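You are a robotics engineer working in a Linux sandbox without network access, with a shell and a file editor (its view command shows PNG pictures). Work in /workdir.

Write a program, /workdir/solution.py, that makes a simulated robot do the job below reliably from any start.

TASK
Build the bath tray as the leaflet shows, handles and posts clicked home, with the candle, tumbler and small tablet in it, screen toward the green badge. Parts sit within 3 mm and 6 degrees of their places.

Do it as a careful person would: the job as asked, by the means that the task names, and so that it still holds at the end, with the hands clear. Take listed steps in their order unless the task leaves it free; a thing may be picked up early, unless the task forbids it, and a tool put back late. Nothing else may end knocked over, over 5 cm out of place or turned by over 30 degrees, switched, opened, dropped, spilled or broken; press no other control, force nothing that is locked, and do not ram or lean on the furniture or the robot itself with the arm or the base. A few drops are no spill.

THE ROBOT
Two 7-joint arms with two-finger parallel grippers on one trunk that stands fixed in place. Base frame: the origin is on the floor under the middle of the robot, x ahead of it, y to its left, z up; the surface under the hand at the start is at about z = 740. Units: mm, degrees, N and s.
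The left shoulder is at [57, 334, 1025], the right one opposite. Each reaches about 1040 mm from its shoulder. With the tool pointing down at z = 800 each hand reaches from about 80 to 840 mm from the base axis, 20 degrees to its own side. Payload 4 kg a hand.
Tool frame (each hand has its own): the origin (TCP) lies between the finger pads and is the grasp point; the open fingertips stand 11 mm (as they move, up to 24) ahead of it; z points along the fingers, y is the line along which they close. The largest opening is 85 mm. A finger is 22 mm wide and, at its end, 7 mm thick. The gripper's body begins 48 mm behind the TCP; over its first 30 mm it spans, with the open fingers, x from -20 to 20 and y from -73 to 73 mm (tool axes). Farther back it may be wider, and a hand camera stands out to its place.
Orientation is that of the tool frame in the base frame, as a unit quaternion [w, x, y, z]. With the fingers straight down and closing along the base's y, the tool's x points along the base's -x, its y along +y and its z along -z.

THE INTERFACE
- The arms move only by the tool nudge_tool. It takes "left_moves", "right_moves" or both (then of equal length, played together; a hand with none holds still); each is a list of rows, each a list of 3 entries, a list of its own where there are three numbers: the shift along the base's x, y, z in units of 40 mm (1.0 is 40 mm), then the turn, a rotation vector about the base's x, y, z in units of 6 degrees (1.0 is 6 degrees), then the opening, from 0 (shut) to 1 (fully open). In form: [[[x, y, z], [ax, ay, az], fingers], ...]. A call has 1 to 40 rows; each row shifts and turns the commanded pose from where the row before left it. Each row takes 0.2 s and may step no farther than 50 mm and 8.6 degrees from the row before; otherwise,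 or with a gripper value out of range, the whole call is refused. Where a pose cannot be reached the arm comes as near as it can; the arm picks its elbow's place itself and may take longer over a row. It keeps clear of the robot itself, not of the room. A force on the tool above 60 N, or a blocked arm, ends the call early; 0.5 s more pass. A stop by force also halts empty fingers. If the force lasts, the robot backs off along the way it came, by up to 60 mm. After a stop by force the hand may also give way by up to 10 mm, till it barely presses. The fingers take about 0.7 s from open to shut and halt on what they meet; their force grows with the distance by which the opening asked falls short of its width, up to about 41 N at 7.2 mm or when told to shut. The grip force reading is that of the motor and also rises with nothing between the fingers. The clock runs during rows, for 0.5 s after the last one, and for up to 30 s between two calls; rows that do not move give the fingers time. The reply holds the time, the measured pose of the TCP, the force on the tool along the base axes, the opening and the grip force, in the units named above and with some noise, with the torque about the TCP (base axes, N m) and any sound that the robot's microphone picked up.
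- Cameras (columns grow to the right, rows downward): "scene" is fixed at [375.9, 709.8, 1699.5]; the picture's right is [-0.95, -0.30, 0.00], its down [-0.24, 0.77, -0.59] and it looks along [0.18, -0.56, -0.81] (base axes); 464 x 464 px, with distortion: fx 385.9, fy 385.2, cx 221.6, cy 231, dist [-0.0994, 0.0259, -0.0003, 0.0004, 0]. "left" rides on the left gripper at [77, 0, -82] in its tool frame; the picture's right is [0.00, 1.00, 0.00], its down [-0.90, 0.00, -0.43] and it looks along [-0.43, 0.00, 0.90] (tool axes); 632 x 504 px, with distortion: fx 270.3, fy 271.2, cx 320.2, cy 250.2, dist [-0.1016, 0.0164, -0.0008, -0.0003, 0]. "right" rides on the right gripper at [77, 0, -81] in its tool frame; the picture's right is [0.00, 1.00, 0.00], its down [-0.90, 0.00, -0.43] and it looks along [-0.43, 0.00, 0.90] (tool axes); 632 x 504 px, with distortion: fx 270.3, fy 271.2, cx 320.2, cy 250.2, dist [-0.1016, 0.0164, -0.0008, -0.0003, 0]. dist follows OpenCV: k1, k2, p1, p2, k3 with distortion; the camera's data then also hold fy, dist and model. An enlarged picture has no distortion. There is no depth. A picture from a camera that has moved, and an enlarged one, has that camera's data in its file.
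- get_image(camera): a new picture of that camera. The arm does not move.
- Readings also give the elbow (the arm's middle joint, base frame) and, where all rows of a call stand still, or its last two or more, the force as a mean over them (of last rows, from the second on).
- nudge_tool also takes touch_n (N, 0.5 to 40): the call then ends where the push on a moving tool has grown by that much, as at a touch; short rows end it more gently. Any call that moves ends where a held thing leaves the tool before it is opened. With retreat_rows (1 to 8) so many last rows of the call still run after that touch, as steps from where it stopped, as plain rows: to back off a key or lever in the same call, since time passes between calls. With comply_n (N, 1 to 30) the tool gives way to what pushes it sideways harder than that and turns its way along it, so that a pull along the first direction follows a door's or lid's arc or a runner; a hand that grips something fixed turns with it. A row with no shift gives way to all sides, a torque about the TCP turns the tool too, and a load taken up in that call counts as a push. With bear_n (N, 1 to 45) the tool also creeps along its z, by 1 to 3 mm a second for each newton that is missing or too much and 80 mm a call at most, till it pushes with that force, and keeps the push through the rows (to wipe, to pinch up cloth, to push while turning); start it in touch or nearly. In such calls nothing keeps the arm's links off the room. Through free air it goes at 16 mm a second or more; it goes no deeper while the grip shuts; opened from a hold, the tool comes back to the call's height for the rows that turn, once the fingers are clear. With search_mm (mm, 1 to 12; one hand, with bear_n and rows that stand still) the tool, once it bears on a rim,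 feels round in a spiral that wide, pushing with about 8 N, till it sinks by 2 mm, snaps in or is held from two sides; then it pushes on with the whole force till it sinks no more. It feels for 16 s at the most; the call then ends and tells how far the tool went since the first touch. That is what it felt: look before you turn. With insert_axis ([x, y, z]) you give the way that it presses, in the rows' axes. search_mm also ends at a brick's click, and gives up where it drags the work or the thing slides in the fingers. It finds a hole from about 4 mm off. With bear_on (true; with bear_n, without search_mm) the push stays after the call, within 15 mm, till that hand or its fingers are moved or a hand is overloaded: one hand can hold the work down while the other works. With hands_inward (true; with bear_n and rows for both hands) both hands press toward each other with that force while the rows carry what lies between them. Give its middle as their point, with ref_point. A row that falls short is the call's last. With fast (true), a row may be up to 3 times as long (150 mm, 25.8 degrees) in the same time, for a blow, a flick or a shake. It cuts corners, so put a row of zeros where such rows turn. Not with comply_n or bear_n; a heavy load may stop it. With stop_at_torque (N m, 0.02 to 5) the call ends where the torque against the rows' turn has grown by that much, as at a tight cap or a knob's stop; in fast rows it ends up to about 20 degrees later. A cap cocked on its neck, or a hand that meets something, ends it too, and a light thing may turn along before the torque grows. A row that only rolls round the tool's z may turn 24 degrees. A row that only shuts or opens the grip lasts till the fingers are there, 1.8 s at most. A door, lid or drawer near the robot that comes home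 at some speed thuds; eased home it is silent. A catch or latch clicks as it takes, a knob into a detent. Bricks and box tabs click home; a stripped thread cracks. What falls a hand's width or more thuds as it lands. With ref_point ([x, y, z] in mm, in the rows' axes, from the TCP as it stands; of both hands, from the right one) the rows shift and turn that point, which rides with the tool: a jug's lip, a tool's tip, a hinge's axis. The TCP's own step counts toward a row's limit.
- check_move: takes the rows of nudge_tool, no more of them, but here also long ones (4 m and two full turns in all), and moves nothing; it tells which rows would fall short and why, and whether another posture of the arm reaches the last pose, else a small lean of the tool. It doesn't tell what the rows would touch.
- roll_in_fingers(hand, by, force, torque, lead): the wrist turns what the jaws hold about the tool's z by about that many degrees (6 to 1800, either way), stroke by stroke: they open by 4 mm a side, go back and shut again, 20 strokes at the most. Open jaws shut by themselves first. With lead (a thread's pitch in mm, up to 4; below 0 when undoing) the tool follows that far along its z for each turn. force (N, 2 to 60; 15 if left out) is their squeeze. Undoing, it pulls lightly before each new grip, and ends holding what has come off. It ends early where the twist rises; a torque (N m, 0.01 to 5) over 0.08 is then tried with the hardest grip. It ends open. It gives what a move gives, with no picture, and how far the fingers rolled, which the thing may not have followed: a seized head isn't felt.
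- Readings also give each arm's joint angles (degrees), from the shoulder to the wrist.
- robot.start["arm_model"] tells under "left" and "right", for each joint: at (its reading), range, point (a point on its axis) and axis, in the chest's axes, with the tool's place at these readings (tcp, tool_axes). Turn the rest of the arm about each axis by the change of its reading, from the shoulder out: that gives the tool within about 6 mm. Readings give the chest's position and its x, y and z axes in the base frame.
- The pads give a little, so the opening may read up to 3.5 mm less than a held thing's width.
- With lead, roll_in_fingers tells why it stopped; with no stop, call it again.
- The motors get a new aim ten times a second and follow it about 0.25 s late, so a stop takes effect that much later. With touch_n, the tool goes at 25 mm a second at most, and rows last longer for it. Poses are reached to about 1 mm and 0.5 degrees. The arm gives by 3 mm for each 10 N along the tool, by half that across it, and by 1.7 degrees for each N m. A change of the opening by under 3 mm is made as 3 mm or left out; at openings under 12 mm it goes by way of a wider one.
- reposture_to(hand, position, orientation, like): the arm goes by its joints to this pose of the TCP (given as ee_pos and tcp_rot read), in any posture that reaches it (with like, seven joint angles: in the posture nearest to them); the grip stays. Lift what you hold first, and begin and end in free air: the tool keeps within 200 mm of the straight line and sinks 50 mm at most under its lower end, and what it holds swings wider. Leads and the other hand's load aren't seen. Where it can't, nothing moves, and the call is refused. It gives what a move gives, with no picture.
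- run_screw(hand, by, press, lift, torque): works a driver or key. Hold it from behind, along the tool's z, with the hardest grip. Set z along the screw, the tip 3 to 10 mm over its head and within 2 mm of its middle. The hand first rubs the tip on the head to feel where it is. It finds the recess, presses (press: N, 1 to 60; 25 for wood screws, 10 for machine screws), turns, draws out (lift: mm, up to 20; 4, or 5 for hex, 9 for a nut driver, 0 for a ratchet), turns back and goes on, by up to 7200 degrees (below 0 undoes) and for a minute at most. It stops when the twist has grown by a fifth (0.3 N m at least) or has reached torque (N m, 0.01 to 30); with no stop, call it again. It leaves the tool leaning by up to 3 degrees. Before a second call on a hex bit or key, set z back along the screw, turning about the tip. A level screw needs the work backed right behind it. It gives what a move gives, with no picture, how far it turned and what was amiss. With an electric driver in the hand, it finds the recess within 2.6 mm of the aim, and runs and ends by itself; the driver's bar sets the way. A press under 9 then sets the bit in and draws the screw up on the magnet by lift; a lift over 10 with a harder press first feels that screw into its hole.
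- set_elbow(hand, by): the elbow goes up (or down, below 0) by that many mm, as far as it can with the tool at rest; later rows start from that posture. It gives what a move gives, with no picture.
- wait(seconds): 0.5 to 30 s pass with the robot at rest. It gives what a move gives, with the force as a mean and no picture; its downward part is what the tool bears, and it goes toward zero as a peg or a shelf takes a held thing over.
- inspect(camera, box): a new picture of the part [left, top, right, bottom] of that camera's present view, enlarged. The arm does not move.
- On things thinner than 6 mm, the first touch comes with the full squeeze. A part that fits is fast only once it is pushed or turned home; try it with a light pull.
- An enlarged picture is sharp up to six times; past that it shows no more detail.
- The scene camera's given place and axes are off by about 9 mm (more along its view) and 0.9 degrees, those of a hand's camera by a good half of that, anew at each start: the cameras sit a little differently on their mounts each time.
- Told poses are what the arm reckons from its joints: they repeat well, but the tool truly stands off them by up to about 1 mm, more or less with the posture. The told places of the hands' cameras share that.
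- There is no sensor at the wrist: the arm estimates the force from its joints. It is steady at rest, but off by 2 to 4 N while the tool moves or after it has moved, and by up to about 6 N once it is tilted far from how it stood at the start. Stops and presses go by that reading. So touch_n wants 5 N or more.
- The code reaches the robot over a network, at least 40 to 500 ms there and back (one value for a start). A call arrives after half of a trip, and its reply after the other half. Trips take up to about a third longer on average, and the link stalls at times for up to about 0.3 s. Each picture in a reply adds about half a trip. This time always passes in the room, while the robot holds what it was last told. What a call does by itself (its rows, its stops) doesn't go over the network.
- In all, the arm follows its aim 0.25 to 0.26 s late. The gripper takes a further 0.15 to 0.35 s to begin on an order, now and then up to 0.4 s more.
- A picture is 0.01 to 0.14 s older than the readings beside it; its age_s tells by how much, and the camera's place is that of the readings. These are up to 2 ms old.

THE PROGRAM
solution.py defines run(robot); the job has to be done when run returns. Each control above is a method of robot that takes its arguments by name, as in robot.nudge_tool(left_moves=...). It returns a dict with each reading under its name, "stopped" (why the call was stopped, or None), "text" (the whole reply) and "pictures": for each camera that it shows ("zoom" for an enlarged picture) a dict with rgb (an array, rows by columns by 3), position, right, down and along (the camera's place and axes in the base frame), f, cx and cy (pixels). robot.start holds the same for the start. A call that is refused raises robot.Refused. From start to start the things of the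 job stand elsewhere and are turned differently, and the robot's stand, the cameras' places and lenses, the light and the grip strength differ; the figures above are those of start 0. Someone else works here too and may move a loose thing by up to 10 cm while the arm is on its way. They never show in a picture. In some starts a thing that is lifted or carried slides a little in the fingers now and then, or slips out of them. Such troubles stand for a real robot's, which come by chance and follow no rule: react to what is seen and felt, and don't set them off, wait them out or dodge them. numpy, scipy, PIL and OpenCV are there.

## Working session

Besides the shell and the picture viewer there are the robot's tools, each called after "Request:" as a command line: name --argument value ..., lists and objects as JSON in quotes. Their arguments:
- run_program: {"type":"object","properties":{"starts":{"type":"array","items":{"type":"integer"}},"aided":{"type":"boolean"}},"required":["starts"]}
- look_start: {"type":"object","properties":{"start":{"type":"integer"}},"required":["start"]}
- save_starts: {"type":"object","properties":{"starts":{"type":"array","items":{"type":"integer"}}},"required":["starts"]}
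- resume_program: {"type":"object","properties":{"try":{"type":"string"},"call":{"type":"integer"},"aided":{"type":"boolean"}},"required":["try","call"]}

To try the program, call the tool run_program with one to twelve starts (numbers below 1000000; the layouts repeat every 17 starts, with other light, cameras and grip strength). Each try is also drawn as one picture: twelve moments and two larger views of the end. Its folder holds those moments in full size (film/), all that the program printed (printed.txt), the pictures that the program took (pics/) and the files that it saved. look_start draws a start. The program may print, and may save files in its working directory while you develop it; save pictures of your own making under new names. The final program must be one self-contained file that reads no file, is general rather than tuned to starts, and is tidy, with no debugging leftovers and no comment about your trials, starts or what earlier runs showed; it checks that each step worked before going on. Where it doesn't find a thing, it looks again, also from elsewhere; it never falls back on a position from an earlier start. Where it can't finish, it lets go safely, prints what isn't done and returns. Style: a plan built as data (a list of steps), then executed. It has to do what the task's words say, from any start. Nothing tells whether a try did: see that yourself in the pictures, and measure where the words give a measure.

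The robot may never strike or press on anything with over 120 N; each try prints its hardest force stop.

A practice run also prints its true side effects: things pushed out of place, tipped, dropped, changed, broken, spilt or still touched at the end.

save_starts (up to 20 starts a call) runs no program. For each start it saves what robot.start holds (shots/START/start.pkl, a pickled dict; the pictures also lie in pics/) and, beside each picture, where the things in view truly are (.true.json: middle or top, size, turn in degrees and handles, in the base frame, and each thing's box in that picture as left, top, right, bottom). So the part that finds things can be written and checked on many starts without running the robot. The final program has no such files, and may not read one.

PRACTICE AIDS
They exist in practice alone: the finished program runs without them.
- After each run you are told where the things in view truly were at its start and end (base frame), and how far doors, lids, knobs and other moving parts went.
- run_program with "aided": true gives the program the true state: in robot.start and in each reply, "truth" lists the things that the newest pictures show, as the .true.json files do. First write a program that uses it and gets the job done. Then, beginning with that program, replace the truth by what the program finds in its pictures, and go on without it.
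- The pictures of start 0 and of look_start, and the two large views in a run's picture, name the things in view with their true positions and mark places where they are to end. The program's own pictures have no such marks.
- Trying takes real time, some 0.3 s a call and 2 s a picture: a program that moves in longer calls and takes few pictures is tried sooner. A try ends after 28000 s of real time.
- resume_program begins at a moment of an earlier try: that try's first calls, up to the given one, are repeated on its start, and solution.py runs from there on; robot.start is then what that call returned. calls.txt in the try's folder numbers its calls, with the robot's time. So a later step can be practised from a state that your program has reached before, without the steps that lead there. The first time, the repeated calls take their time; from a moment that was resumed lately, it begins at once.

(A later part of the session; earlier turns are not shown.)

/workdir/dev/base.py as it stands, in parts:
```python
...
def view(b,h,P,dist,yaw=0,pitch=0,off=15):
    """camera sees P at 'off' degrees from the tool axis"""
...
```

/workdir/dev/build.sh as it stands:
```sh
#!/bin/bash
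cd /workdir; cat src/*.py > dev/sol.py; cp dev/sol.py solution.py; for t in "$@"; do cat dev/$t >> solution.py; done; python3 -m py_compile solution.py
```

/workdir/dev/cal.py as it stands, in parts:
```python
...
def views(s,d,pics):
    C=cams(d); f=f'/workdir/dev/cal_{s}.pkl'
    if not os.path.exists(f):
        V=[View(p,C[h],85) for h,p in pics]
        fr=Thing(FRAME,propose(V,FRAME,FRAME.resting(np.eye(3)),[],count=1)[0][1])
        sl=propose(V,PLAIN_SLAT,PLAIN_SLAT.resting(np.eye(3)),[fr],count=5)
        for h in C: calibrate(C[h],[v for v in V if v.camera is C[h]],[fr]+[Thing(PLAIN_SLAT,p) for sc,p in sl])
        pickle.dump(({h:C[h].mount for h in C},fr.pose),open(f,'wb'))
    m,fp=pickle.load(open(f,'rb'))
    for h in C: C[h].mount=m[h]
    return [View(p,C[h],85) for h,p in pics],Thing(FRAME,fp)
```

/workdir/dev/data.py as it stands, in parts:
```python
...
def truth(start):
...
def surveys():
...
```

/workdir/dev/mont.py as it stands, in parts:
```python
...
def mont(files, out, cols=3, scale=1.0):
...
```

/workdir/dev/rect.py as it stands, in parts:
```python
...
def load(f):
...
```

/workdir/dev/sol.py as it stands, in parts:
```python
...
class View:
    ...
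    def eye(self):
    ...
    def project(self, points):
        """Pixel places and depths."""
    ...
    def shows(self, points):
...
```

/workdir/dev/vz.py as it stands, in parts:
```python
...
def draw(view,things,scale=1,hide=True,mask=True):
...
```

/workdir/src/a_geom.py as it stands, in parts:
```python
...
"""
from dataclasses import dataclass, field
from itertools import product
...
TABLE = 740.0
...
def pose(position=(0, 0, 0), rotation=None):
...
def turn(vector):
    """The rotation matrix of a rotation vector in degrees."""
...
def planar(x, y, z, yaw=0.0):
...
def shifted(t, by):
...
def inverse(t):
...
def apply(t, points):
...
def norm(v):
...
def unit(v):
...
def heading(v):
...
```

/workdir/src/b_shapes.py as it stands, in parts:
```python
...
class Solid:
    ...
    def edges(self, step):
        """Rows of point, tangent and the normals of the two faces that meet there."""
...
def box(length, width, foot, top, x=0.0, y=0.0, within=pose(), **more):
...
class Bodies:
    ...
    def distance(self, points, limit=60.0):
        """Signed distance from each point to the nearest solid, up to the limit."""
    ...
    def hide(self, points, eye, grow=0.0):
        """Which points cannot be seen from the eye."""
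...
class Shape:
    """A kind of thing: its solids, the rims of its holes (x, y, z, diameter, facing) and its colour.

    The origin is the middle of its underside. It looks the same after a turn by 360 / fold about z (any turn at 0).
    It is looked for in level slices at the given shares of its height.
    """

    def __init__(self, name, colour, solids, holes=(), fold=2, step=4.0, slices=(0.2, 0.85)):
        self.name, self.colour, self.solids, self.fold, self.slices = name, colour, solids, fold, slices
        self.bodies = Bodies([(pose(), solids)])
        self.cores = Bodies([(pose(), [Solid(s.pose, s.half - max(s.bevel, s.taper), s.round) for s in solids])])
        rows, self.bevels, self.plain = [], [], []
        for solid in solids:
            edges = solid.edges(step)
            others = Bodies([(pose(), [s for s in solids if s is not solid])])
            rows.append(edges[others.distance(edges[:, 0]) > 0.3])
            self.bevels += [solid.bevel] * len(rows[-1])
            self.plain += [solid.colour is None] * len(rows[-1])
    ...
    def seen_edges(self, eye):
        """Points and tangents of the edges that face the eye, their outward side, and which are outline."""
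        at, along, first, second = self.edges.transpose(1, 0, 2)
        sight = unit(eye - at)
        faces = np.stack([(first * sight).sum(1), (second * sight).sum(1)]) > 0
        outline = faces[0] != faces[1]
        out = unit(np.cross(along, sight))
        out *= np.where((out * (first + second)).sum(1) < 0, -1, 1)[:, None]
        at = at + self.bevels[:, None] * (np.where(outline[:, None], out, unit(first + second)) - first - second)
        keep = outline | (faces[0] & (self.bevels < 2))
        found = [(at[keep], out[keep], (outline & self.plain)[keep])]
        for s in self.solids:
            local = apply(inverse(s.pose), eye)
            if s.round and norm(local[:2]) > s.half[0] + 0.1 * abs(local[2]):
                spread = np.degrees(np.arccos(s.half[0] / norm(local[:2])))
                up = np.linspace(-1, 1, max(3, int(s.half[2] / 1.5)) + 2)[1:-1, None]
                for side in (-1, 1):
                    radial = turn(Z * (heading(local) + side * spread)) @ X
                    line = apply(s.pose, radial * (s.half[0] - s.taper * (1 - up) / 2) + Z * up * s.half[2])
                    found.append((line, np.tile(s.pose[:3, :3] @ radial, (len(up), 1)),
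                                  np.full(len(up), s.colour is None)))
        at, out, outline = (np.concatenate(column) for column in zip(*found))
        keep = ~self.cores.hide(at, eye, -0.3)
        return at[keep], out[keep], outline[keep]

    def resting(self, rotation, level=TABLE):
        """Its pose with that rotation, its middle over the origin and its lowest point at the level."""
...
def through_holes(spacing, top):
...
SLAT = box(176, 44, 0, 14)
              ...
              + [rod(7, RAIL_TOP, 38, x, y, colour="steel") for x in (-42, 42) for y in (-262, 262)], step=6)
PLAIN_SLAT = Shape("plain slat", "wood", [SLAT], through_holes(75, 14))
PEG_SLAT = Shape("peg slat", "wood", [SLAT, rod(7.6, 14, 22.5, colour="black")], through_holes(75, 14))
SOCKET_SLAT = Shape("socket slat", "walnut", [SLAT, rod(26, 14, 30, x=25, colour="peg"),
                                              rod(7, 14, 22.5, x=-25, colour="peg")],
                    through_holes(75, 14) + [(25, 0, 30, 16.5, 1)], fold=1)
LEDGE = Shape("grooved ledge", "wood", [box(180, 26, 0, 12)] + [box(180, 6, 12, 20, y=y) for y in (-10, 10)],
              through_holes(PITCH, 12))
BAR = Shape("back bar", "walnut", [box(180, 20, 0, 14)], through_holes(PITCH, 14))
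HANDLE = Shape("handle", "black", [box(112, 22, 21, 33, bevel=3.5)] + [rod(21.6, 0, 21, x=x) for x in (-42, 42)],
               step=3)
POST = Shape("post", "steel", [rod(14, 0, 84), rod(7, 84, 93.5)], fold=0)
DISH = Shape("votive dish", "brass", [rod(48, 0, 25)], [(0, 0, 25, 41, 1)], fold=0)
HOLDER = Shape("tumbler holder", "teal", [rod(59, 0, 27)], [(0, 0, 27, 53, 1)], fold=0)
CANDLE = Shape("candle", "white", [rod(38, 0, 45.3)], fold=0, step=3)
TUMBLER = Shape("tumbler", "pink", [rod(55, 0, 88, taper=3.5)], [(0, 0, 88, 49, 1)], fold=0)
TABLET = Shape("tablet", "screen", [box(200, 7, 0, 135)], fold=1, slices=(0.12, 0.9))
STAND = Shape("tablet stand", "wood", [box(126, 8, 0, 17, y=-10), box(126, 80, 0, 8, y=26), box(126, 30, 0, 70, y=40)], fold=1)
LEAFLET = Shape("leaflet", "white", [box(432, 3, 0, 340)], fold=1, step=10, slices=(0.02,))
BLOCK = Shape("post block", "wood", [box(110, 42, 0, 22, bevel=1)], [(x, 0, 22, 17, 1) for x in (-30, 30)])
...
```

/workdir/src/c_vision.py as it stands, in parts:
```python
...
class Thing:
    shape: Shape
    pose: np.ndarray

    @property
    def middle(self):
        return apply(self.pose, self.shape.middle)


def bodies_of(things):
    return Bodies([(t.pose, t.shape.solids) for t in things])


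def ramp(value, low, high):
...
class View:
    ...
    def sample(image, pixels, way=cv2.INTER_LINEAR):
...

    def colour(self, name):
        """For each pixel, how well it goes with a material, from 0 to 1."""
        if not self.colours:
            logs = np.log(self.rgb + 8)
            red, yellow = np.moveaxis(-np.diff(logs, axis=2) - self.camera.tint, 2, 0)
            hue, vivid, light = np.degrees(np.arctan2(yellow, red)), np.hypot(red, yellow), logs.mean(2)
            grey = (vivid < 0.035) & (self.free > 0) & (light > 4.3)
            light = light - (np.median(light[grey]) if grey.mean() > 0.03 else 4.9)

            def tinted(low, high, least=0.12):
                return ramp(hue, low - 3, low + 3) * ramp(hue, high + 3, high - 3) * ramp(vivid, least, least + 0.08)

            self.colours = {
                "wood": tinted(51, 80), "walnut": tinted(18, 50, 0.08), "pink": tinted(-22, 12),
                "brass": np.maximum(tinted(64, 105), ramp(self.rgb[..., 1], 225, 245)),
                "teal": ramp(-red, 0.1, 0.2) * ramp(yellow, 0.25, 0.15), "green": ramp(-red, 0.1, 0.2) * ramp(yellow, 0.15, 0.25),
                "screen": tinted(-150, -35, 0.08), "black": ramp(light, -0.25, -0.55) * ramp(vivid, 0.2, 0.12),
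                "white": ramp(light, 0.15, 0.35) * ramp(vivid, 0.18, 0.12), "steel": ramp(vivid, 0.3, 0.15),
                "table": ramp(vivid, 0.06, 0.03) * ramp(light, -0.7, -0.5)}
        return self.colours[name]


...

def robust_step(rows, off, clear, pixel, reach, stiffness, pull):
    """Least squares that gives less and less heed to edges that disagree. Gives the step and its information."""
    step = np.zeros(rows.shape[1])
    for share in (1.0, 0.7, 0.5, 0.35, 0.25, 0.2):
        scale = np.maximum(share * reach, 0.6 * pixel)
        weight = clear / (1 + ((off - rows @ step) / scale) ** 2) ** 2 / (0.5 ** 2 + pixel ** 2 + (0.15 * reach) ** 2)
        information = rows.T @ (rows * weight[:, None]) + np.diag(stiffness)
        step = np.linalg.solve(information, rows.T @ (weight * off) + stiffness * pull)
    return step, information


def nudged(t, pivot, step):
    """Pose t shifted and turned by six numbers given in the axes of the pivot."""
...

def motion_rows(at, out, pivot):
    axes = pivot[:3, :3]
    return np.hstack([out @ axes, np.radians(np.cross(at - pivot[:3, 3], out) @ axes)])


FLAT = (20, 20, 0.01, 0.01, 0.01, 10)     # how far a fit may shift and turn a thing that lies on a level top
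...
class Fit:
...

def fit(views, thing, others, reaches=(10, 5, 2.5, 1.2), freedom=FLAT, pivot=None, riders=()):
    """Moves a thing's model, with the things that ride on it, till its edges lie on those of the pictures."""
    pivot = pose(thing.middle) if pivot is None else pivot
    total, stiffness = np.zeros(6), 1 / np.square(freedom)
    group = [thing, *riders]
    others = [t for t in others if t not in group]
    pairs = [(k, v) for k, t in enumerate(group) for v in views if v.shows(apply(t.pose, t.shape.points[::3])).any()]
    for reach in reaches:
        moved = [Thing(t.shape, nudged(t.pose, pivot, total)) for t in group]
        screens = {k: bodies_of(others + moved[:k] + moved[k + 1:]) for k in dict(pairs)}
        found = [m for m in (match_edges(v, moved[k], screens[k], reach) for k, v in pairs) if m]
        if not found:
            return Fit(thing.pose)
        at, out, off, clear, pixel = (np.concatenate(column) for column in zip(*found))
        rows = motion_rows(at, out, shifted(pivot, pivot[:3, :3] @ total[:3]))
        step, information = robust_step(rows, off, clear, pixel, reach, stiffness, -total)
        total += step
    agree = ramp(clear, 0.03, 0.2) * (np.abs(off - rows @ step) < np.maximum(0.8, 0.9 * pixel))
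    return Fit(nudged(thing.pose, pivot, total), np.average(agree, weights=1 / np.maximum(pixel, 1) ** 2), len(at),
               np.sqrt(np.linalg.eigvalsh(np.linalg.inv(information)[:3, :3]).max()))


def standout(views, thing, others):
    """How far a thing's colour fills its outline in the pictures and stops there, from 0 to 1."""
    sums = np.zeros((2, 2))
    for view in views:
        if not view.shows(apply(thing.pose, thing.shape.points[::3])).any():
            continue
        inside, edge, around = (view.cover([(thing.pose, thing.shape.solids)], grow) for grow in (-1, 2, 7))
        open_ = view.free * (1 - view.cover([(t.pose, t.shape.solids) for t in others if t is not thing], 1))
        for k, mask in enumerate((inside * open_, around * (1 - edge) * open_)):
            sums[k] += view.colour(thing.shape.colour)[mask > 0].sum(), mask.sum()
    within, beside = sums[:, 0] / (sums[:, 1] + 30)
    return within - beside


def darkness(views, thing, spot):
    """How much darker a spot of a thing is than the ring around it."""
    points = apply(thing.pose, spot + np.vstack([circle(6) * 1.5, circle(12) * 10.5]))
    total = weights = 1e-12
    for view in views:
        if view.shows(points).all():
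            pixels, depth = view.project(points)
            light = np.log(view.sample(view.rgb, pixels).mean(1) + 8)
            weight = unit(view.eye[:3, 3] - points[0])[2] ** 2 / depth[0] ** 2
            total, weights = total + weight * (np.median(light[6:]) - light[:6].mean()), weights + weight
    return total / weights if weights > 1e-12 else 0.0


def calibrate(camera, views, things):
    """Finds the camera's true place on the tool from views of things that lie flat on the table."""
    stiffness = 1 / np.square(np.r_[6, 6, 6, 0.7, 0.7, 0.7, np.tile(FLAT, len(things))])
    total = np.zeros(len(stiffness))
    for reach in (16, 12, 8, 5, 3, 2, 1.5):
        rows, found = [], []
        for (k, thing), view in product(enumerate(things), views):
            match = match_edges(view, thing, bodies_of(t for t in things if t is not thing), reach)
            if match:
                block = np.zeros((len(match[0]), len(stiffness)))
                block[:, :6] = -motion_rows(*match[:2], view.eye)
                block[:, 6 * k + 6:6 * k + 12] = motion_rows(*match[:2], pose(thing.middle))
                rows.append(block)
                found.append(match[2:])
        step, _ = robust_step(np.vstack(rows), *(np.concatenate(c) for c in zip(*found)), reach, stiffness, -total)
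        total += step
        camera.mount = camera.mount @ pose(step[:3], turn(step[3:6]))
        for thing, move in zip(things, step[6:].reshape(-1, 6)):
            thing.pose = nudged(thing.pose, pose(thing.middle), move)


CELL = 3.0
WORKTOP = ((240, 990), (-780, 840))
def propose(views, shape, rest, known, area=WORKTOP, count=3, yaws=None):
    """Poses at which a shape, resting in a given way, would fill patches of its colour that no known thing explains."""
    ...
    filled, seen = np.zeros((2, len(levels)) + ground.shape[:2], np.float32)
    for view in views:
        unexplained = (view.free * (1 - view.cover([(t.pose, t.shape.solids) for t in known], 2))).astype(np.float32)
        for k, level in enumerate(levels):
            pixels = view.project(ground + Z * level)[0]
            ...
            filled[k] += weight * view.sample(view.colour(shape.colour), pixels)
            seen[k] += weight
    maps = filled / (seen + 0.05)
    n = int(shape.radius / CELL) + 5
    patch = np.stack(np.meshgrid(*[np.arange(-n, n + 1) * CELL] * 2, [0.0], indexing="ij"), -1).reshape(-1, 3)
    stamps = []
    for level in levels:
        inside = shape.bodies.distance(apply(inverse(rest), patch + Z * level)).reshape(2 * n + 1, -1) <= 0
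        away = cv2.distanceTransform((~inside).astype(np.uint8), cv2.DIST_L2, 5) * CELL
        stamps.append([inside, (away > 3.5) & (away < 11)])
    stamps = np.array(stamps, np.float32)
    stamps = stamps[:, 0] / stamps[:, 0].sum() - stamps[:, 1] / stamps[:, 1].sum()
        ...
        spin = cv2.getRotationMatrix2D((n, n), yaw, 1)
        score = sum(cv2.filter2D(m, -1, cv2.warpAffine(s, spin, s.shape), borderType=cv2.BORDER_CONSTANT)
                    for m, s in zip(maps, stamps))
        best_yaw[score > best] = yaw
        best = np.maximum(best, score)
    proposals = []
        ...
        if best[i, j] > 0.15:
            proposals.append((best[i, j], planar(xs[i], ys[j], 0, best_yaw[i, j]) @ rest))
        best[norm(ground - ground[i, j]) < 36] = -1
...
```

View /workdir/dev/m.png

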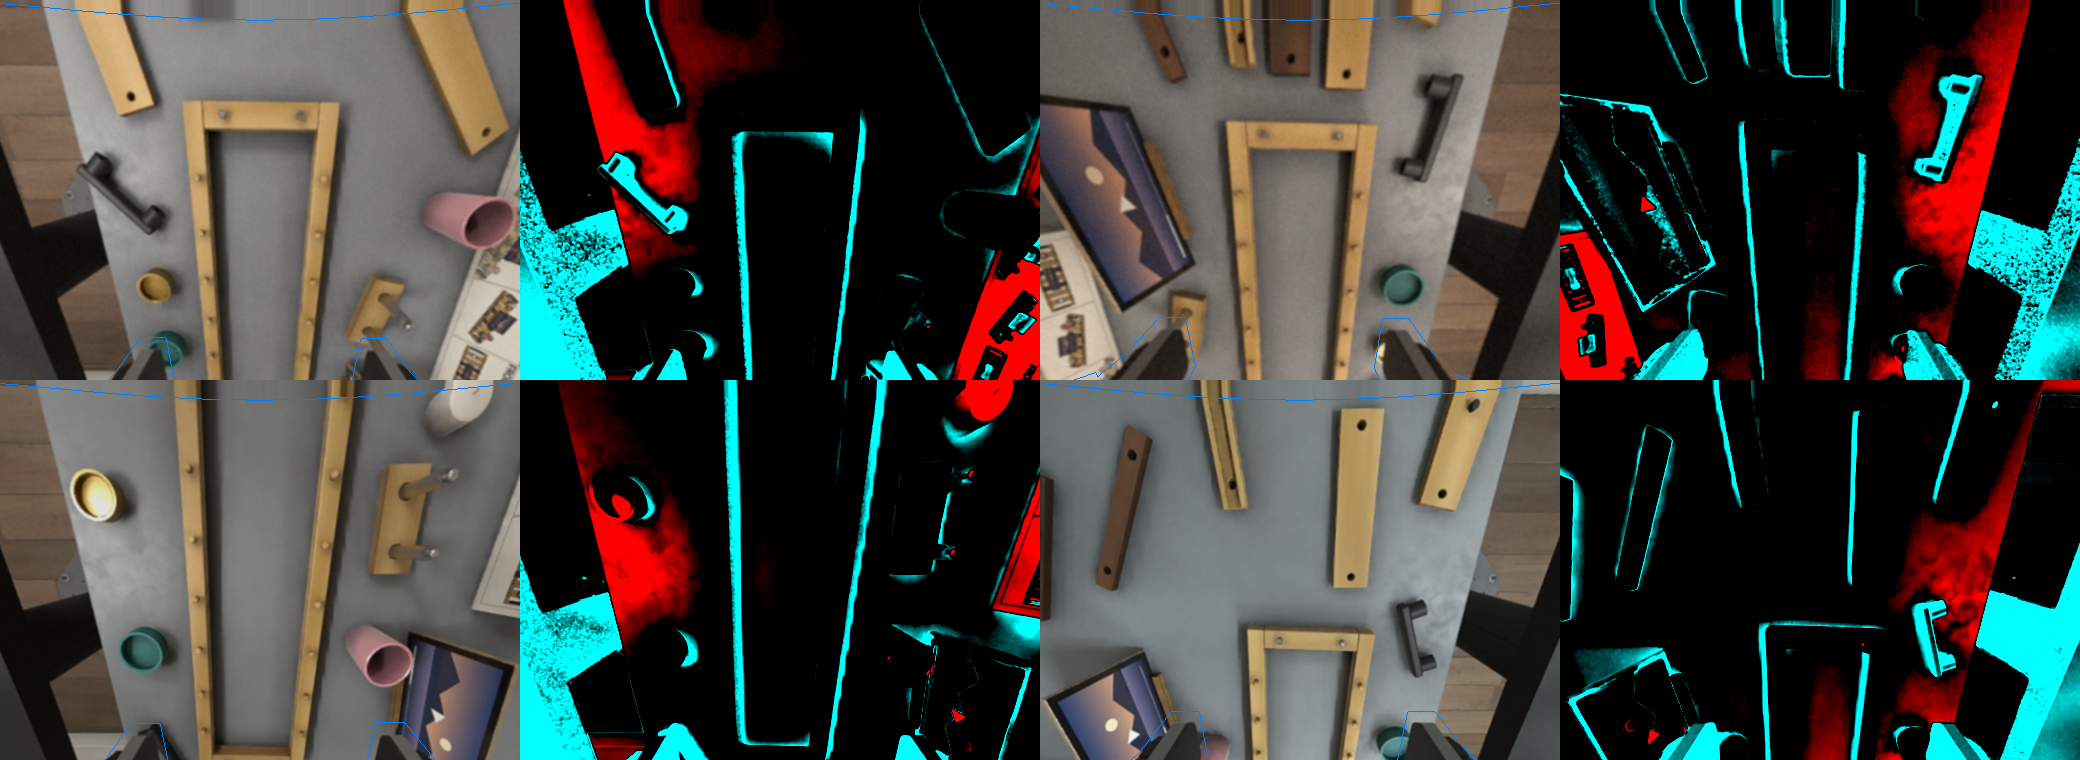

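```bash
cd /workdir && python3 - <<'E'
p='/workdir/src/b_shapes.py'; s=open(p).read()
s=s.replace('''    It is looked for in level slices at the given shares of its height.
    """

    def __init__(self, name, colour, solids, holes=(), fold=2, step=4.0, slices=(0.2, 0.85)):
        self.name, self.colour, self.solids, self.fold, self.slices = name, colour, solids, fold, slices
''','''    It is looked for in level slices at the given shares of its height. Its mark is a spot that is dark or not
    and so tells it from things like it.
    """

    def __init__(self, name, colour, solids, holes=(), fold=2, step=4.0, slices=(0.2, 0.85), mark=None):
        self.name, self.colour, self.solids, self.fold = name, colour, solids, fold
        self.slices, self.mark = slices, mark
''')
s=s.replace('''[SLAT], through_holes(75, 14))''','''[SLAT], through_holes(75, 14), mark=((0, 0, 19), False))''')
s=s.replace('''colour="black")], through_holes(75, 14))''','''colour="black")], through_holes(75, 14),
                 mark=((0, 0, 19), True))''')
s=s.replace('''[(25, 0, 30, 16.5, 1)], fold=1)''','''[(25, 0, 30, 16.5, 1)], fold=1, mark=((25, 0, 30), True))''')
open(p,'w').write(s)
p='/workdir/src/c_vision.py'; s=open(p).read()
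s=s.replace('''    shape: Shape
    pose: np.ndarray

    @property
    def middle(self):
        return apply(self.pose, self.shape.middle)
''','''    shape: Shape
    pose: np.ndarray
    carrier: object = None    # the thing that it sits on or in

    @property
    def middle(self):
        return apply(self.pose, self.shape.middle)

    @property
    def points(self):
        return apply(self.pose, self.shape.points)
''')
s=s.replace('''    maps = filled / (seen + 0.05)
''','''    maps = filled / (seen + 0.05)
    taken = np.zeros_like(maps)
    for thing in known:
        for solid, (k, level) in product(thing.shape.solids, enumerate(levels)):
            corners = apply(thing.pose, solid.corners(-1))
            if corners[:, 2].min() < level < corners[:, 2].max() and np.abs(thing.pose[2, :3]).max() > 0.99:
                cells = (corners - ground[0, 0])[:, 1::-1] / CELL
                cv2.fillConvexPoly(taken[k], cv2.convexHull(cells.round().astype(np.int32)), 1.0)
''')
s=s.replace('''        score = sum(cv2.filter2D(m, -1, cv2.warpAffine(s, spin, s.shape), borderType=cv2.BORDER_CONSTANT)
                    for m, s in zip(maps, stamps))
''','''        score = 0
        for colour, full, stamp in zip(maps, taken, stamps):
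            stamp = cv2.warpAffine(stamp, spin, stamp.shape)
            score += cv2.filter2D(colour, -1, stamp, borderType=cv2.BORDER_REPLICATE)
            score -= 2 * cv2.filter2D(full, -1, stamp.clip(0), borderType=cv2.BORDER_CONSTANT)
''')
s=s.replace('''            proposals.append((best[i, j], planar(xs[i], ys[j], 0, best_yaw[i, j]) @ rest))''','''            proposals.append(planar(xs[i], ys[j], 0, best_yaw[i, j]) @ rest)''')
s=s.replace('''    """How much darker a spot of a thing is than the ring around it."""''','''    """How much darker a spot of a thing is than the ring around it; None if no view shows it."""''')
s=s.replace('''    total = weights = 1e-12
''','''    total = weights = 0.0
''').replace('return total / weights if weights > 1e-12 else 0.0','return total / weights if weights else None')
open(p,'w').write(s)
E
cat > src/e_bench.py <<'E'
# ---------------------------------------------------------------- the bench

UPRIGHT, ON_ITS_SIDE, UPSIDE_DOWN = (turn(X * a) for a in (0, 90, 180))
LEANING = (20, 20, 3, 3, 3, 10)


@dataclass
class Item:
    """An entry of the parts list, with the ways in which it may rest."""
    shape: Shape
    count: int = 1
    rests: tuple = (UPRIGHT,)
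    level: float = TABLE
    freedom: tuple = FLAT


KIT = [Item(TABLET, rests=(turn(-X * 16),), level=TABLE + 8, freedom=LEANING),
       Item(TUMBLER), Item(HOLDER), Item(PEG_SLAT, 2), Item(PLAIN_SLAT, 3), Item(SOCKET_SLAT, 2), Item(LEDGE), Item(BAR),
       Item(BLOCK), Item(DISH), Item(CANDLE), Item(HANDLE, 2, rests=(UPRIGHT, ON_ITS_SIDE))]
LEAFLET_ITEM = Item(LEAFLET, rests=(turn(-X * 35),), level=TABLE + 3, freedom=LEANING)


def spun(thing, by):
    """A thing's pose after a turn about the vertical through its middle."""
    return nudged(thing.pose, pose(thing.middle), np.r_[0, 0, 0, Z * by])


def marked(views, thing):
    if thing.shape.mark is None or thing.pose[2, 2] < 0.7:
        return True
    spot, dark = thing.shape.mark
    depth = darkness(views, thing, np.array(spot))
    return depth is None or (depth > 0.35) == dark


class Bench:
    """What is known of the things on the table."""

    def __init__(self, frame):
        self.frame = frame
        self.things = [frame]

    def riders(self, thing):
        return [t for t in self.things if t.carrier is thing]

    def loose(self, shape):
        return [t for t in self.things if t.shape is shape and t.carrier is not self.frame]

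    def without(self, *left_out):
        return [t for t in self.things if t not in left_out]

    def move(self, thing, to):
        for rider in self.riders(thing):
            self.move(rider, to @ inverse(thing.pose) @ rider.pose)
        thing.pose = to

    def forget(self, thing):
        self.things = self.without(thing, *self.riders(thing))

    def likeness(self, views, thing, support):
        """How well the pictures bear out a thing that is not yet known, from 0 to 1."""
        if not marked(views, thing) or bodies_of(self.things).distance(thing.points).min() < -5:
            return 0.0
        return support * standout(views, thing, self.things)

    def find(self, views, item, area=WORKTOP):
        """Adds the things of an item that are still missing, as far as the views show them."""
        shape = item.shape
        missing = item.count - sum(t.shape is shape for t in self.things)
        if missing <= 0:
            return
        found = []
        for rest in item.rests:
            for guess in propose(views, shape, shape.resting(rest, item.level), self.things, area, missing + (5 if shape.mark else 2)):
                two_ways = item.freedom is FLAT and (shape.fold == 1 or rest is ON_ITS_SIDE)
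                for by in (0, 180)[:1 + two_ways]:
                    result = fit(views, Thing(shape, spun(Thing(shape, guess), by)), self.things,
                                 (8, 4, 2, 1.5) if item.freedom is FLAT else (20, 10, 5, 2.5, 1.5), item.freedom)
                    thing = Thing(shape, result.pose)
                    found.append((self.likeness(views, thing, result.support), thing))
        for likeness, thing in sorted(found, key=lambda entry: -entry[0]):
            if missing and likeness > LEAST_LIKENESS.get(shape.colour, 0.4) and all(
                    norm(thing.middle - t.middle) > 20 and bodies_of([t]).distance(thing.middle[None]) > 3
                    for t in self.things if t.shape is shape):
                self.add(views, thing)
                missing -= 1

    def add(self, views, thing):
        self.things.append(thing)
        if thing.shape is TABLET:
            self.things = [t for t in self.things if t.shape is not STAND]
            self.things.append(Thing(STAND, planar(*thing.pose[:2, 3], TABLE, heading(thing.pose[:3, 0]))))
        if thing.shape is BLOCK:
            posts = [fit(views, Thing(POST, thing.pose @ pose((x, 0, 7))), self.things, (2.5, 1.5), (1, 1) + (0.01,) * 4)
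                     for x in (-30, 30)]
            for post in sorted(posts, key=lambda p: -p.support)[:2 - sum(t.shape is POST for t in self.things)]:
                if post.support > 0.25:
                    self.things.append(Thing(POST, post.pose, thing))

    def measure_tray(self, views, reaches=(5, 2.5, 1.2)):
        """Brings the tray's pose up to date. Returns whether the views showed it well enough."""
        deck = [t for t in self.riders(self.frame) if t.shape.colour in ("wood", "walnut")]
        level = planar(*self.frame.pose[:3, 3], heading(self.frame.pose[:3, 0]))
        self.move(self.frame, level)
        result = fit(views, self.frame, self.things, reaches, (10, 10, 1, 0.01, 0.01, 3), riders=deck)
        if result.support > 0.4 and result.count > 40:
            self.move(self.frame, result.pose)
            return True
        return reaches[0] < 20 and self.measure_tray(views, (24, 16, 10, 5, 2.5, 1.2))


LEAST_LIKENESS = {"screen": 0.15, "black": 0.2, "white": 0.2, "brass": 0.25, "steel": 0.1}


E
sed -i 's/^from dataclasses import dataclass, field/from dataclasses import dataclass\nfrom functools import lru_cache/' src/a_geom.py
dev/build.sh; cd dev; sed -i 's/count=1)\[0\]\[1\])/count=1)[0])/; s/for sc,p in sl/for p in sl/' cal.py
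cat > t11.py <<'E'
from cal import *
for s,d,pics in surveys():
    if len(sys.argv)>1 and s not in map(int,sys.argv[1:]): continue
    V,fr=views(s,d,pics); T=truth(s); B=Bench(fr); t0=time.time(); L={}
    old=B.likeness
    def lk(v,t,su): L[t]=old(v,t,su); return L[t]
    B.likeness=lk
    B.find(V,LEAFLET_ITEM,((fr.middle[0]+200,1150),WORKTOP[1]))
    for it in KIT: B.find(V,it)
    out=[]
    for it in [LEAFLET_ITEM]+KIT:
        got=[t for t in B.things if t.shape is it.shape]
        false=max([l for t,l in L.items() if t.shape is it.shape and all(norm(t.middle-g.middle)>50 for g in got)],default=0)
        err=max([min([norm(t.middle-e['centre']) for t in got],default=99) for e in T if e['name'].endswith(it.shape.name)],default=0)
        out.append(f"{it.shape.name.split()[-1][:3]}{'' if len(got)==it.count else '!!MISSING'} {min([L[t] for t in got],default=0)*100:.0f}/{false*100:.0f}"+(f" ERR{err:.0f}" if err>2.5 else ''))
    print(s,f'{time.time()-t0:.0f}s posts',len(B.loose(POST)),' '.join(out),[round(t.pose[2,2]) for t in B.loose(HANDLE)],flush=True)
    pickle.dump([(t.shape.name,t.pose,B.things.index(t.carrier) if t.carrier else None) for t in B.things],open(f'bench_{s%17}.pkl','wb'))
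E
(python3 t11.py 3 8 35 51 53 55 56 > o1.txt 2>&1 & python3 t11.py 57 58 60 61 62 63 64 65 > o2.txt 2>&1; wait); cat o1.txt o2.txt
```

```text
3 24s posts 2 lea 39/3 tab 31/0 ERR3 tum 87/0 hol 61/0 sla 77/0 sla 76/28 sla 70/0 led 80/0 bar 92/0 blo 53/7 dis 60/0 can 59/5 han 31/22 ERR3 [0, 0]
35 25s posts 2 lea 37/3 tab 30/0 ERR3 tum 79/0 hol 68/0 sla 79/0 sla 79/27 sla 74/0 led 90/0 bar 90/0 blo 62/0 dis 74/0 can 47/4 han 27/24 [0, 0]
8 23s posts 2 lea 39/18 tab 26/0 ERR4 tum 67/0 hol 68/0 sla 62/0 sla 76/18 sla 72/0 led 79/0 bar 80/0 blo 58/0 dis 64/0 can 53/3 han 30/13 ERR9 [0, 0]
51 24s posts 2 lea!!MISSING 0/16 tab!!MISSING 0/13 ERR99 tum 79/0 hol 61/0 sla 72/0 sla 75/20 sla 66/25 led 70/0 bar 74/0 blo 56/0 dis 54/3 can 54/9 han 32/21 ERR3 [0, 0]
53 23s posts 2 lea!!MISSING 0/18 tab 27/0 ERR3 tum 86/0 hol 66/0 sla 74/0 sla 68/19 sla 73/0 led 75/14 bar 82/0 blo 59/0 dis 67/0 can 57/7 han 41/17 [0, 0]
55 24s posts 2 lea 48/-6 tab 30/0 ERR3 tum 78/0 hol 58/0 sla 75/0 sla 76/30 sla 75/0 led 80/0 bar 85/0 blo 59/0 dis 54/0 can 58/3 han 31/21 ERR8 [0, 0]
56 23s posts 2 lea 42/1 tab 27/0 ERR6 tum 81/0 hol 67/0 sla 82/0 sla 82/21 sla 81/0 led 90/0 bar 88/0 blo 57/0 dis 63/0 can 53/6 han 31/28 ERR566 [0, 1]
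57 24s posts 2 lea 35/3 tab 28/0 ERR3 tum 78/0 hol 70/0 sla 77/0 sla 81/21 sla 82/0 led 75/0 bar 89/0 blo 62/0 dis 72/0 can 49/3 han!!MISSING 62/17 ERR402 [0]
58 24s posts 2 lea 36/16 tab!!MISSING 0/14 ERR99 tum 83/0 hol 62/0 sla 79/0 sla 68/22 sla 77/0 led 86/0 bar 86/0 blo 60/0 dis 62/4 can 46/4 han 32/23 ERR7 [0, 1]
60 23s posts 2 lea 41/0 tab 28/0 ERR10 tum 80/0 ERR3 hol 74/0 sla 79/28 sla 78/33 sla 78/0 led 80/0 bar 88/0 blo 43/0 dis 67/0 can 41/4 han!!MISSING 35/17 ERR371 [0]
61 23s posts 2 lea 40/4 tab 25/0 ERR10 tum 75/0 hol 75/0 sla 78/0 sla 80/29 sla 83/0 led 84/0 bar 91/0 blo 62/0 dis 74/7 can 47/3 han!!MISSING 31/16 ERR8 [0]
62 25s posts 2 lea 45/-4 tab!!MISSING 0/12 ERR99 tum 64/0 ERR3 hol 56/0 sla 72/0 sla 72/20 ERR3 sla 74/0 ERR3 led 87/0 bar 74/0 blo 47/0 dis 55/5 can 46/2 ERR3 han 27/21 ERR11 [0, 1]
63 22s posts 2 lea 46/0 tab 34/0 tum 88/0 hol 70/0 sla 83/0 sla 85/27 sla 82/0 led 86/0 bar 90/0 blo 55/0 dis 73/0 can 48/7 han!!MISSING 60/14 ERR401 [0]
64 24s posts 2 lea 34/15 tab 29/0 ERR3 tum 79/0 hol 64/0 sla 74/0 sla 77/21 sla 74/0 led 83/0 bar 81/0 blo 60/0 dis 66/8 can 49/2 han 39/14 ERR8 [0, 0]
65 24s posts 2 lea 40/-7 tab 28/0 ERR4 tum 76/0 hol 70/0 sla 80/0 sla 81/21 sla 74/0 led 80/0 bar 87/0 blo 51/0 dis 65/0 can 51/5 han!!MISSING 39/14 ERR9 [0]
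```

```bash
cd /workdir/dev && cat >> cal.py <<'E'
SHAPES={v.name:v for v in list(globals().values()) if isinstance(v,Shape)}
def bench(s):
    L=pickle.load(open(f'/workdir/dev/bench_{s%17}.pkl','rb')); th=[Thing(SHAPES[n],p) for n,p,c in L]
    for t,(n,p,c) in zip(th,L): t.carrier=None if c is None else th[c]
    B=Bench(th[0]); B.things=th; return B
def crop(v,things,p,r=75,size=300):
    u,d=v.project(np.array(p,float)); h=int(r*v.matrix[0,0]/d); sc=max(1,int(np.ceil(size/2/h)))
    im=draw(v,things,sc); M=np.array([[1,0,-(u[0]-h)*sc],[0,1,-(u[1]-h)*sc]],float)*size/(2*h*sc)
    return cv2.warpAffine(im,M,(size,size))
def bestviews(V,p,n): return sorted([v for v in V if v.shows(np.array([p],float))[0]],key=lambda v:norm(v.eye[:3,3]-p))[:n]
E
cat > t12.py <<'E'
from cal import *
ims=[]
for s,d,pics in surveys():
    if s not in (56,57,60,63,8,62): continue
    V,fr=views(s,d,pics); B=bench(s); e=[t for t in truth(s) if 'handle' in t['name']][0]; print(s,e['centre'],e['yaw'],e['tilt'])
    vs=bestviews(V,e['centre'],2); ims+=[crop(v,B.things,e['centre']) for v in vs]+[np.zeros((300,300,3),np.uint8)]*(2-len(vs))
mont(ims,'m.png',6)
E
python3 t12.py
```

```text
8 [421.0, 271.0, 751.0] 8.0 90
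56 [330.0, 515.0, 751.0] 4.0 90
57 [380.0, 273.0, 751.0] 47.0 90
60 [401.0, 133.0, 751.0] 178.0 90
62 [313.0, 270.0, 751.0] 177.0 90
63 [362.0, 359.0, 757.0] -16.0 0
```

View /workdir/dev/m.png

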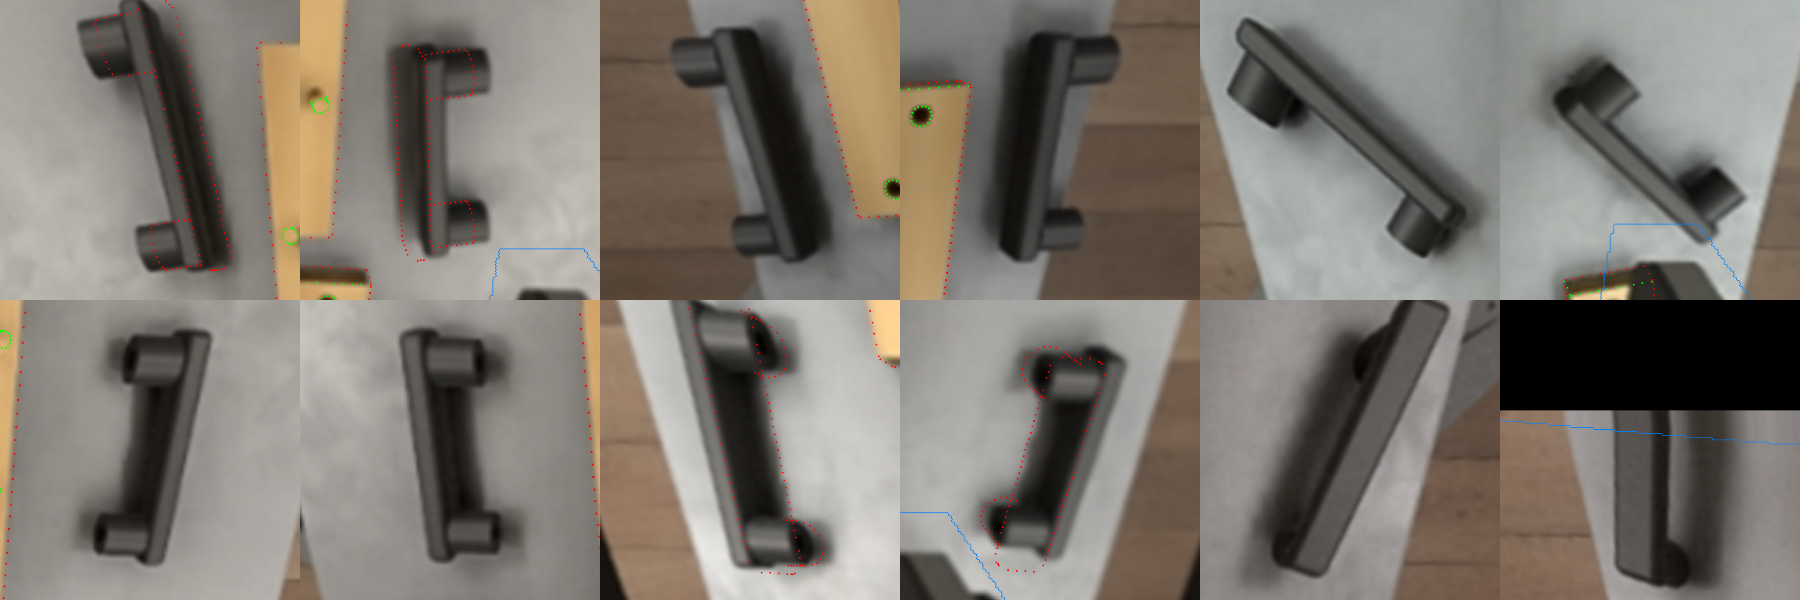

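```bash
cd /workdir && python3 - <<'E'
p='/workdir/src/b_shapes.py'; s=open(p).read()
s=s.replace("keep = outline | (faces[0] & (self.bevels < 2))","keep = faces.any(0)")
s=s.replace("box(112, 22, 21, 33, bevel=3.5)","box(112, 22, 21, 33, bevel=3)")
open(p,'w').write(s)
p='/workdir/src/c_vision.py'; s=open(p).read()
old=s[s.index('    def colour(self, name):'):s.index('def robust_step')]
new='''    @cached_property
    def tones(self):
        """Hue, vividness and lightness of each pixel, as against the table."""
        logs = np.log(self.rgb + 8)
        red, yellow = np.moveaxis(-np.diff(logs, axis=2) - self.camera.tint, 2, 0)
        vivid, light = np.hypot(red, yellow), logs.mean(2)
        grey = (vivid < 0.035) & (self.free > 0) & (light > 4.3)
        return np.degrees(np.arctan2(yellow, red)), vivid, light - (np.median(light[grey]) if grey.mean() > 0.03 else 4.9)

    def colour(self, name):
        """For each pixel, how well it goes with a material, from 0 to 1."""
        if name not in self.colours:
            hue, vivid, light = self.tones
            if name in HUES:
                low, high, least = HUES[name]
                above = (hue - low + 90) % 360 - 90
                match = ramp(np.minimum(above, high - low - above), -3, 3) * ramp(vivid, least, least + 0.08)
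            else:
                match = ramp(vivid, 0.2, 0.12)
            if name == "brass":
                match = np.maximum(match, ramp(self.rgb[..., 1], 225, 245))
            elif name == "white":
                match = match * ramp(light, 0.15, 0.35)
            elif name == "black":
                size = int(55 * self.matrix[0, 0] / max(self.eye[2, 3] - TABLE, 100))
                match = match * ramp(cv2.morphologyEx(light, cv2.MORPH_BLACKHAT, np.ones((size, size))), 0.1, 0.3)
            self.colours[name] = match
        return self.colours[name]


HUES = {"wood": (51, 80, 0.12), "walnut": (18, 50, 0.08), "brass": (64, 105, 0.12), "pink": (-22, 12, 0.12),
        "teal": (155, 200, 0.12), "green": (110, 160, 0.15), "screen": (210, 325, 0.08)}


@dataclass
class Edges:
    """A model's edge points, and what the pictures show on a short line across each."""
    at: np.ndarray
    out: np.ndarray        # the direction of that line
    pixel: np.ndarray      # the size of a pixel there
    step: np.ndarray       # the spacing of the samples on the line
    profile: np.ndarray    # how clear an edge each sample is
    off: np.ndarray        # how far off the likeliest edge lies
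    clear: np.ndarray      # and how clear that one is

    @staticmethod
    def joined(many):
        return Edges(*(np.concatenate(column) for column in zip(*(vars(e).values() for e in many))))


def match_edges(view, thing, screens, reach):
    """Looks for a thing's edges within reach (mm) of where its pose puts them. Soft edges, as of shadows, count less."""
    eye = view.eye[:3, 3]
    at, out, outline = thing.shape.seen_edges(apply(inverse(thing.pose), eye))
    at, out = apply(thing.pose, at), out @ thing.pose[:3, :3].T
    keep = view.shows(at + 1.5 * out) & view.shows(at - 1.5 * out)
    keep[keep] = ~screens.hide(at[keep] + 2 * unit(eye - at[keep]), eye, 0.5)
    if keep.sum() < 3:
        return None
    at, out, outline = at[keep], out[keep], outline[keep]
    along = unit(np.cross(out, eye - at))
    pixel = 0.1 / norm(view.project(at + 0.1 * out)[0] - view.project(at)[0])
    span = np.maximum(reach, 2.5 * pixel)
    step = np.maximum(span / 14, 0.6 * pixel)
    offsets = np.arange(-18, 19) * step[:, None]
    lines = at[:, None] + offsets[..., None] * out[:, None]
    pixels = view.project(lines)[0]
    colours = sum(view.sample(view.rgb, view.project(lines + (side * pixel[:, None] * along)[:, None])[0])
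                  for side in (-1.5, 0, 1.5)) / 3
    slope = norm(np.roll(colours, -1, 1) - np.roll(colours, 1, 1))
    free = view.sample(view.free, pixels, cv2.INTER_NEAREST)
    peak = (slope >= np.roll(slope, 1, 1)) & (slope > np.roll(slope, -1, 1)) & (np.abs(offsets) <= span[:, None] + 1e-6)
    sharp = slope - np.minimum(np.roll(slope, 4, 1), np.roll(slope, -4, 1))
    contrast = sharp.clip(0) * np.clip(1.5 * pixel / step, 1, 3)[:, None] / (colours.mean(2) + 30)
    clear = peak * np.roll(free, 2, 1) * np.roll(free, -2, 1) * contrast ** 2 / (contrast ** 2 + 0.15 ** 2)
    if thing.shape.colour not in ("steel", "screen"):
        own = view.sample(view.colour(thing.shape.colour), pixels)
        inner, outer = (sum(np.roll(own, side * k, 1) for k in (2, 3, 4)) / 3 for side in (1, -1))
        clear *= np.where(outline[:, None], (0.25 + 0.75 * inner) * (1 - 0.45 * outer), 0.6)
    profile = clear * (1 + 0.3 * np.sqrt(contrast))
    best = (profile * np.exp(-0.5 * (offsets / span[:, None]) ** 2)).argmax(1).clip(1, 35)
    row = np.arange(len(at))
    before, here, after = (slope[row, best + k] for k in (-1, 0, 1))
    fine = np.clip(0.5 * (after - before) / np.maximum(2 * here - before - after, 1e-6), -0.5, 0.5)
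    return Edges(at, out, pixel, step, profile, offsets[row, best] + fine * step, clear[row, best])


def searched_step(rows, edges, reach, freedom):
    """Tries many steps, more and more closely about the best ones, for that which puts most edge points on edges."""
    some = slice(None, None, len(rows) // 500 + 1)
    profile = cv2.filter2D(edges.profile[some].astype(np.float32), -1, np.array([[0.2, 0.65, 1, 0.65, 0.2]]))
    shifts = rows[some] / edges.step[some, None]
    spread = np.minimum(freedom, 0.55 * reach / (np.quantile(np.abs(rows), 0.95, axis=0) + 1e-6))
    chance, best = np.random.default_rng(0), np.zeros((1, 6))
    for share, count in ((1.0, 1200), (0.3, 600), (0.15, 400), (0.07, 200)):
        steps = np.vstack([best, best[chance.integers(len(best), size=count)] + share * spread * chance.normal(size=(count, 6))])
        score = np.take_along_axis(profile, (shifts @ steps.T + 18.5).clip(0, 36).astype(int), 1).mean(0)
        best = steps[np.argsort(-score * np.exp(-0.01 * np.square(steps / freedom).sum(1)))[:count // 50]]
    return best[0]


'''
s=s.replace(old,new)
s=s.replace('''def robust_step(rows, off, clear, pixel, reach, stiffness, pull):''','''def robust_step(rows, edges, reach, stiffness, pull):''')
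s=s.replace('''    step = np.zeros(rows.shape[1])
    for share''','''    step, off, clear, pixel = np.zeros(rows.shape[1]), edges.off, edges.clear, edges.pixel
    for share''')
old=s[s.index('        at, out, off, clear, pixel = (np.concatenate'):s.index('def standout')]
new='''        edges = Edges.joined(found)
        rows = motion_rows(edges, shifted(pivot, pivot[:3, :3] @ total[:3]))
        if reach > 4:
            step = searched_step(rows, edges, reach, freedom)
        else:
            step, information = robust_step(rows, edges, reach, stiffness, -total)
        total += step
    agree = ramp(edges.clear, 0.03, 0.2) * (np.abs(edges.off - rows @ step) < np.maximum(0.8, 0.9 * edges.pixel))
    return Fit(nudged(thing.pose, pivot, total), np.average(agree, weights=1 / np.maximum(edges.pixel, 1) ** 2),
               len(agree), np.sqrt(np.linalg.eigvalsh(np.linalg.inv(information)[:3, :3]).max()))


'''
s=s.replace(old,new)
s=s.replace('''def motion_rows(at, out, pivot):
    axes = pivot[:3, :3]
    return np.hstack([out @ axes, np.radians(np.cross(at - pivot[:3, 3], out) @ axes)])''','''def motion_rows(edges, pivot):
    """How far each edge point moves across its edge with each of the six numbers of a step."""
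    axes = pivot[:3, :3]
    return np.hstack([edges.out @ axes, np.radians(np.cross(edges.at - pivot[:3, 3], edges.out) @ axes)])''')
s=s.replace('motion_rows(*match[:2], ','motion_rows(match, ').replace('found.append(match[2:])','found.append(match)')
s=s.replace('robust_step(np.vstack(rows), *(np.concatenate(c) for c in zip(*found)), reach','robust_step(np.vstack(rows), Edges.joined(found), reach')
s=s.replace('reaches=(10, 5, 2.5, 1.2), freedom=FLAT','reaches=(12, 3, 1.5, 1.2), freedom=FLAT')
open(p,'w').write(s)
p='/workdir/src/e_bench.py'; s=open(p).read()
s=s.replace("(8, 4, 2, 1.5) if item.freedom is FLAT else (20, 10, 5, 2.5, 1.5)","(14, 3, 1.5) if item.freedom is FLAT else (30, 14, 6, 3, 1.5)")
s=s.replace("""                two_ways = item.freedom is FLAT and (shape.fold == 1 or rest is ON_ITS_SIDE)
""","""                two_ways = item.yaws is None and (shape.fold == 1 or rest is ON_ITS_SIDE)
""").replace("missing + (5 if shape.mark else 2))","missing + (5 if shape.mark else 2), item.yaws)")
s=s.replace("    freedom: tuple = FLAT\n","    freedom: tuple = FLAT\n    yaws: range = None\n").replace("freedom=LEANING)","freedom=LEANING, yaws=FACING)").replace("LEANING = (20, 20, 3, 3, 3, 10)\n","LEANING = (20, 20, 2, 2, 2, 10)\nFACING = range(-160, -19, 3)\n")
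open(p,'w').write(s)
E
sed -i 's/from functools import lru_cache/from functools import cached_property, lru_cache/' src/a_geom.py
dev/build.sh; cd dev; rm cal_*.pkl; cat > all11.sh <<'E'
export OMP_NUM_THREADS=1 OPENBLAS_NUM_THREADS=1
(python3 t11.py 3 8 35 51 53 55 56 > o1.txt 2>&1 & python3 t11.py 57 58 60 61 62 63 64 65 > o2.txt 2>&1; wait); cat o1.txt o2.txt
E
bash all11.sh
```

```text
Traceback (most recent call last):
  File "/workdir/dev/t11.py", line 4, in <module>
    V,fr=views(s,d,pics); T=truth(s); B=Bench(fr); t0=time.time(); L={}
         ~~~~~^^^^^^^^^^
  File "/workdir/dev/cal.py", line 9, in views
    for h in C: calibrate(C[h],[v for v in V if v.camera is C[h]],[fr]+[Thing(PLAIN_SLAT,p) for p in sl])
                ~~~~~~~~~^^^^^^^^^^^^^^^^^^^^^^^^^^^^^^^^^^^^^^^^^^^^^^^^^^^^^^^^^^^^^^^^^^^^^^^^^^^^^^^^
  File "/workdir/dev/sol.py", line 600, in calibrate
    block = np.zeros((len(match[0]), len(stiffness)))
                          ~~~~~^^^
TypeError: 'Edges' object is not subscriptable
Traceback (most recent call last):
  File "/workdir/dev/t11.py", line 4, in <module>
    V,fr=views(s,d,pics); T=truth(s); B=Bench(fr); t0=time.time(); L={}
         ~~~~~^^^^^^^^^^
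  File "/workdir/dev/cal.py", line 9, in views
    for h in C: calibrate(C[h],[v for v in V if v.camera is C[h]],[fr]+[Thing(PLAIN_SLAT,p) for p in sl])
                ~~~~~~~~~^^^^^^^^^^^^^^^^^^^^^^^^^^^^^^^^^^^^^^^^^^^^^^^^^^^^^^^^^^^^^^^^^^^^^^^^^^^^^^^^
  File "/workdir/dev/sol.py", line 600, in calibrate
    block = np.zeros((len(match[0]), len(stiffness)))
                          ~~~~~^^^
TypeError: 'Edges' object is not subscriptable
```

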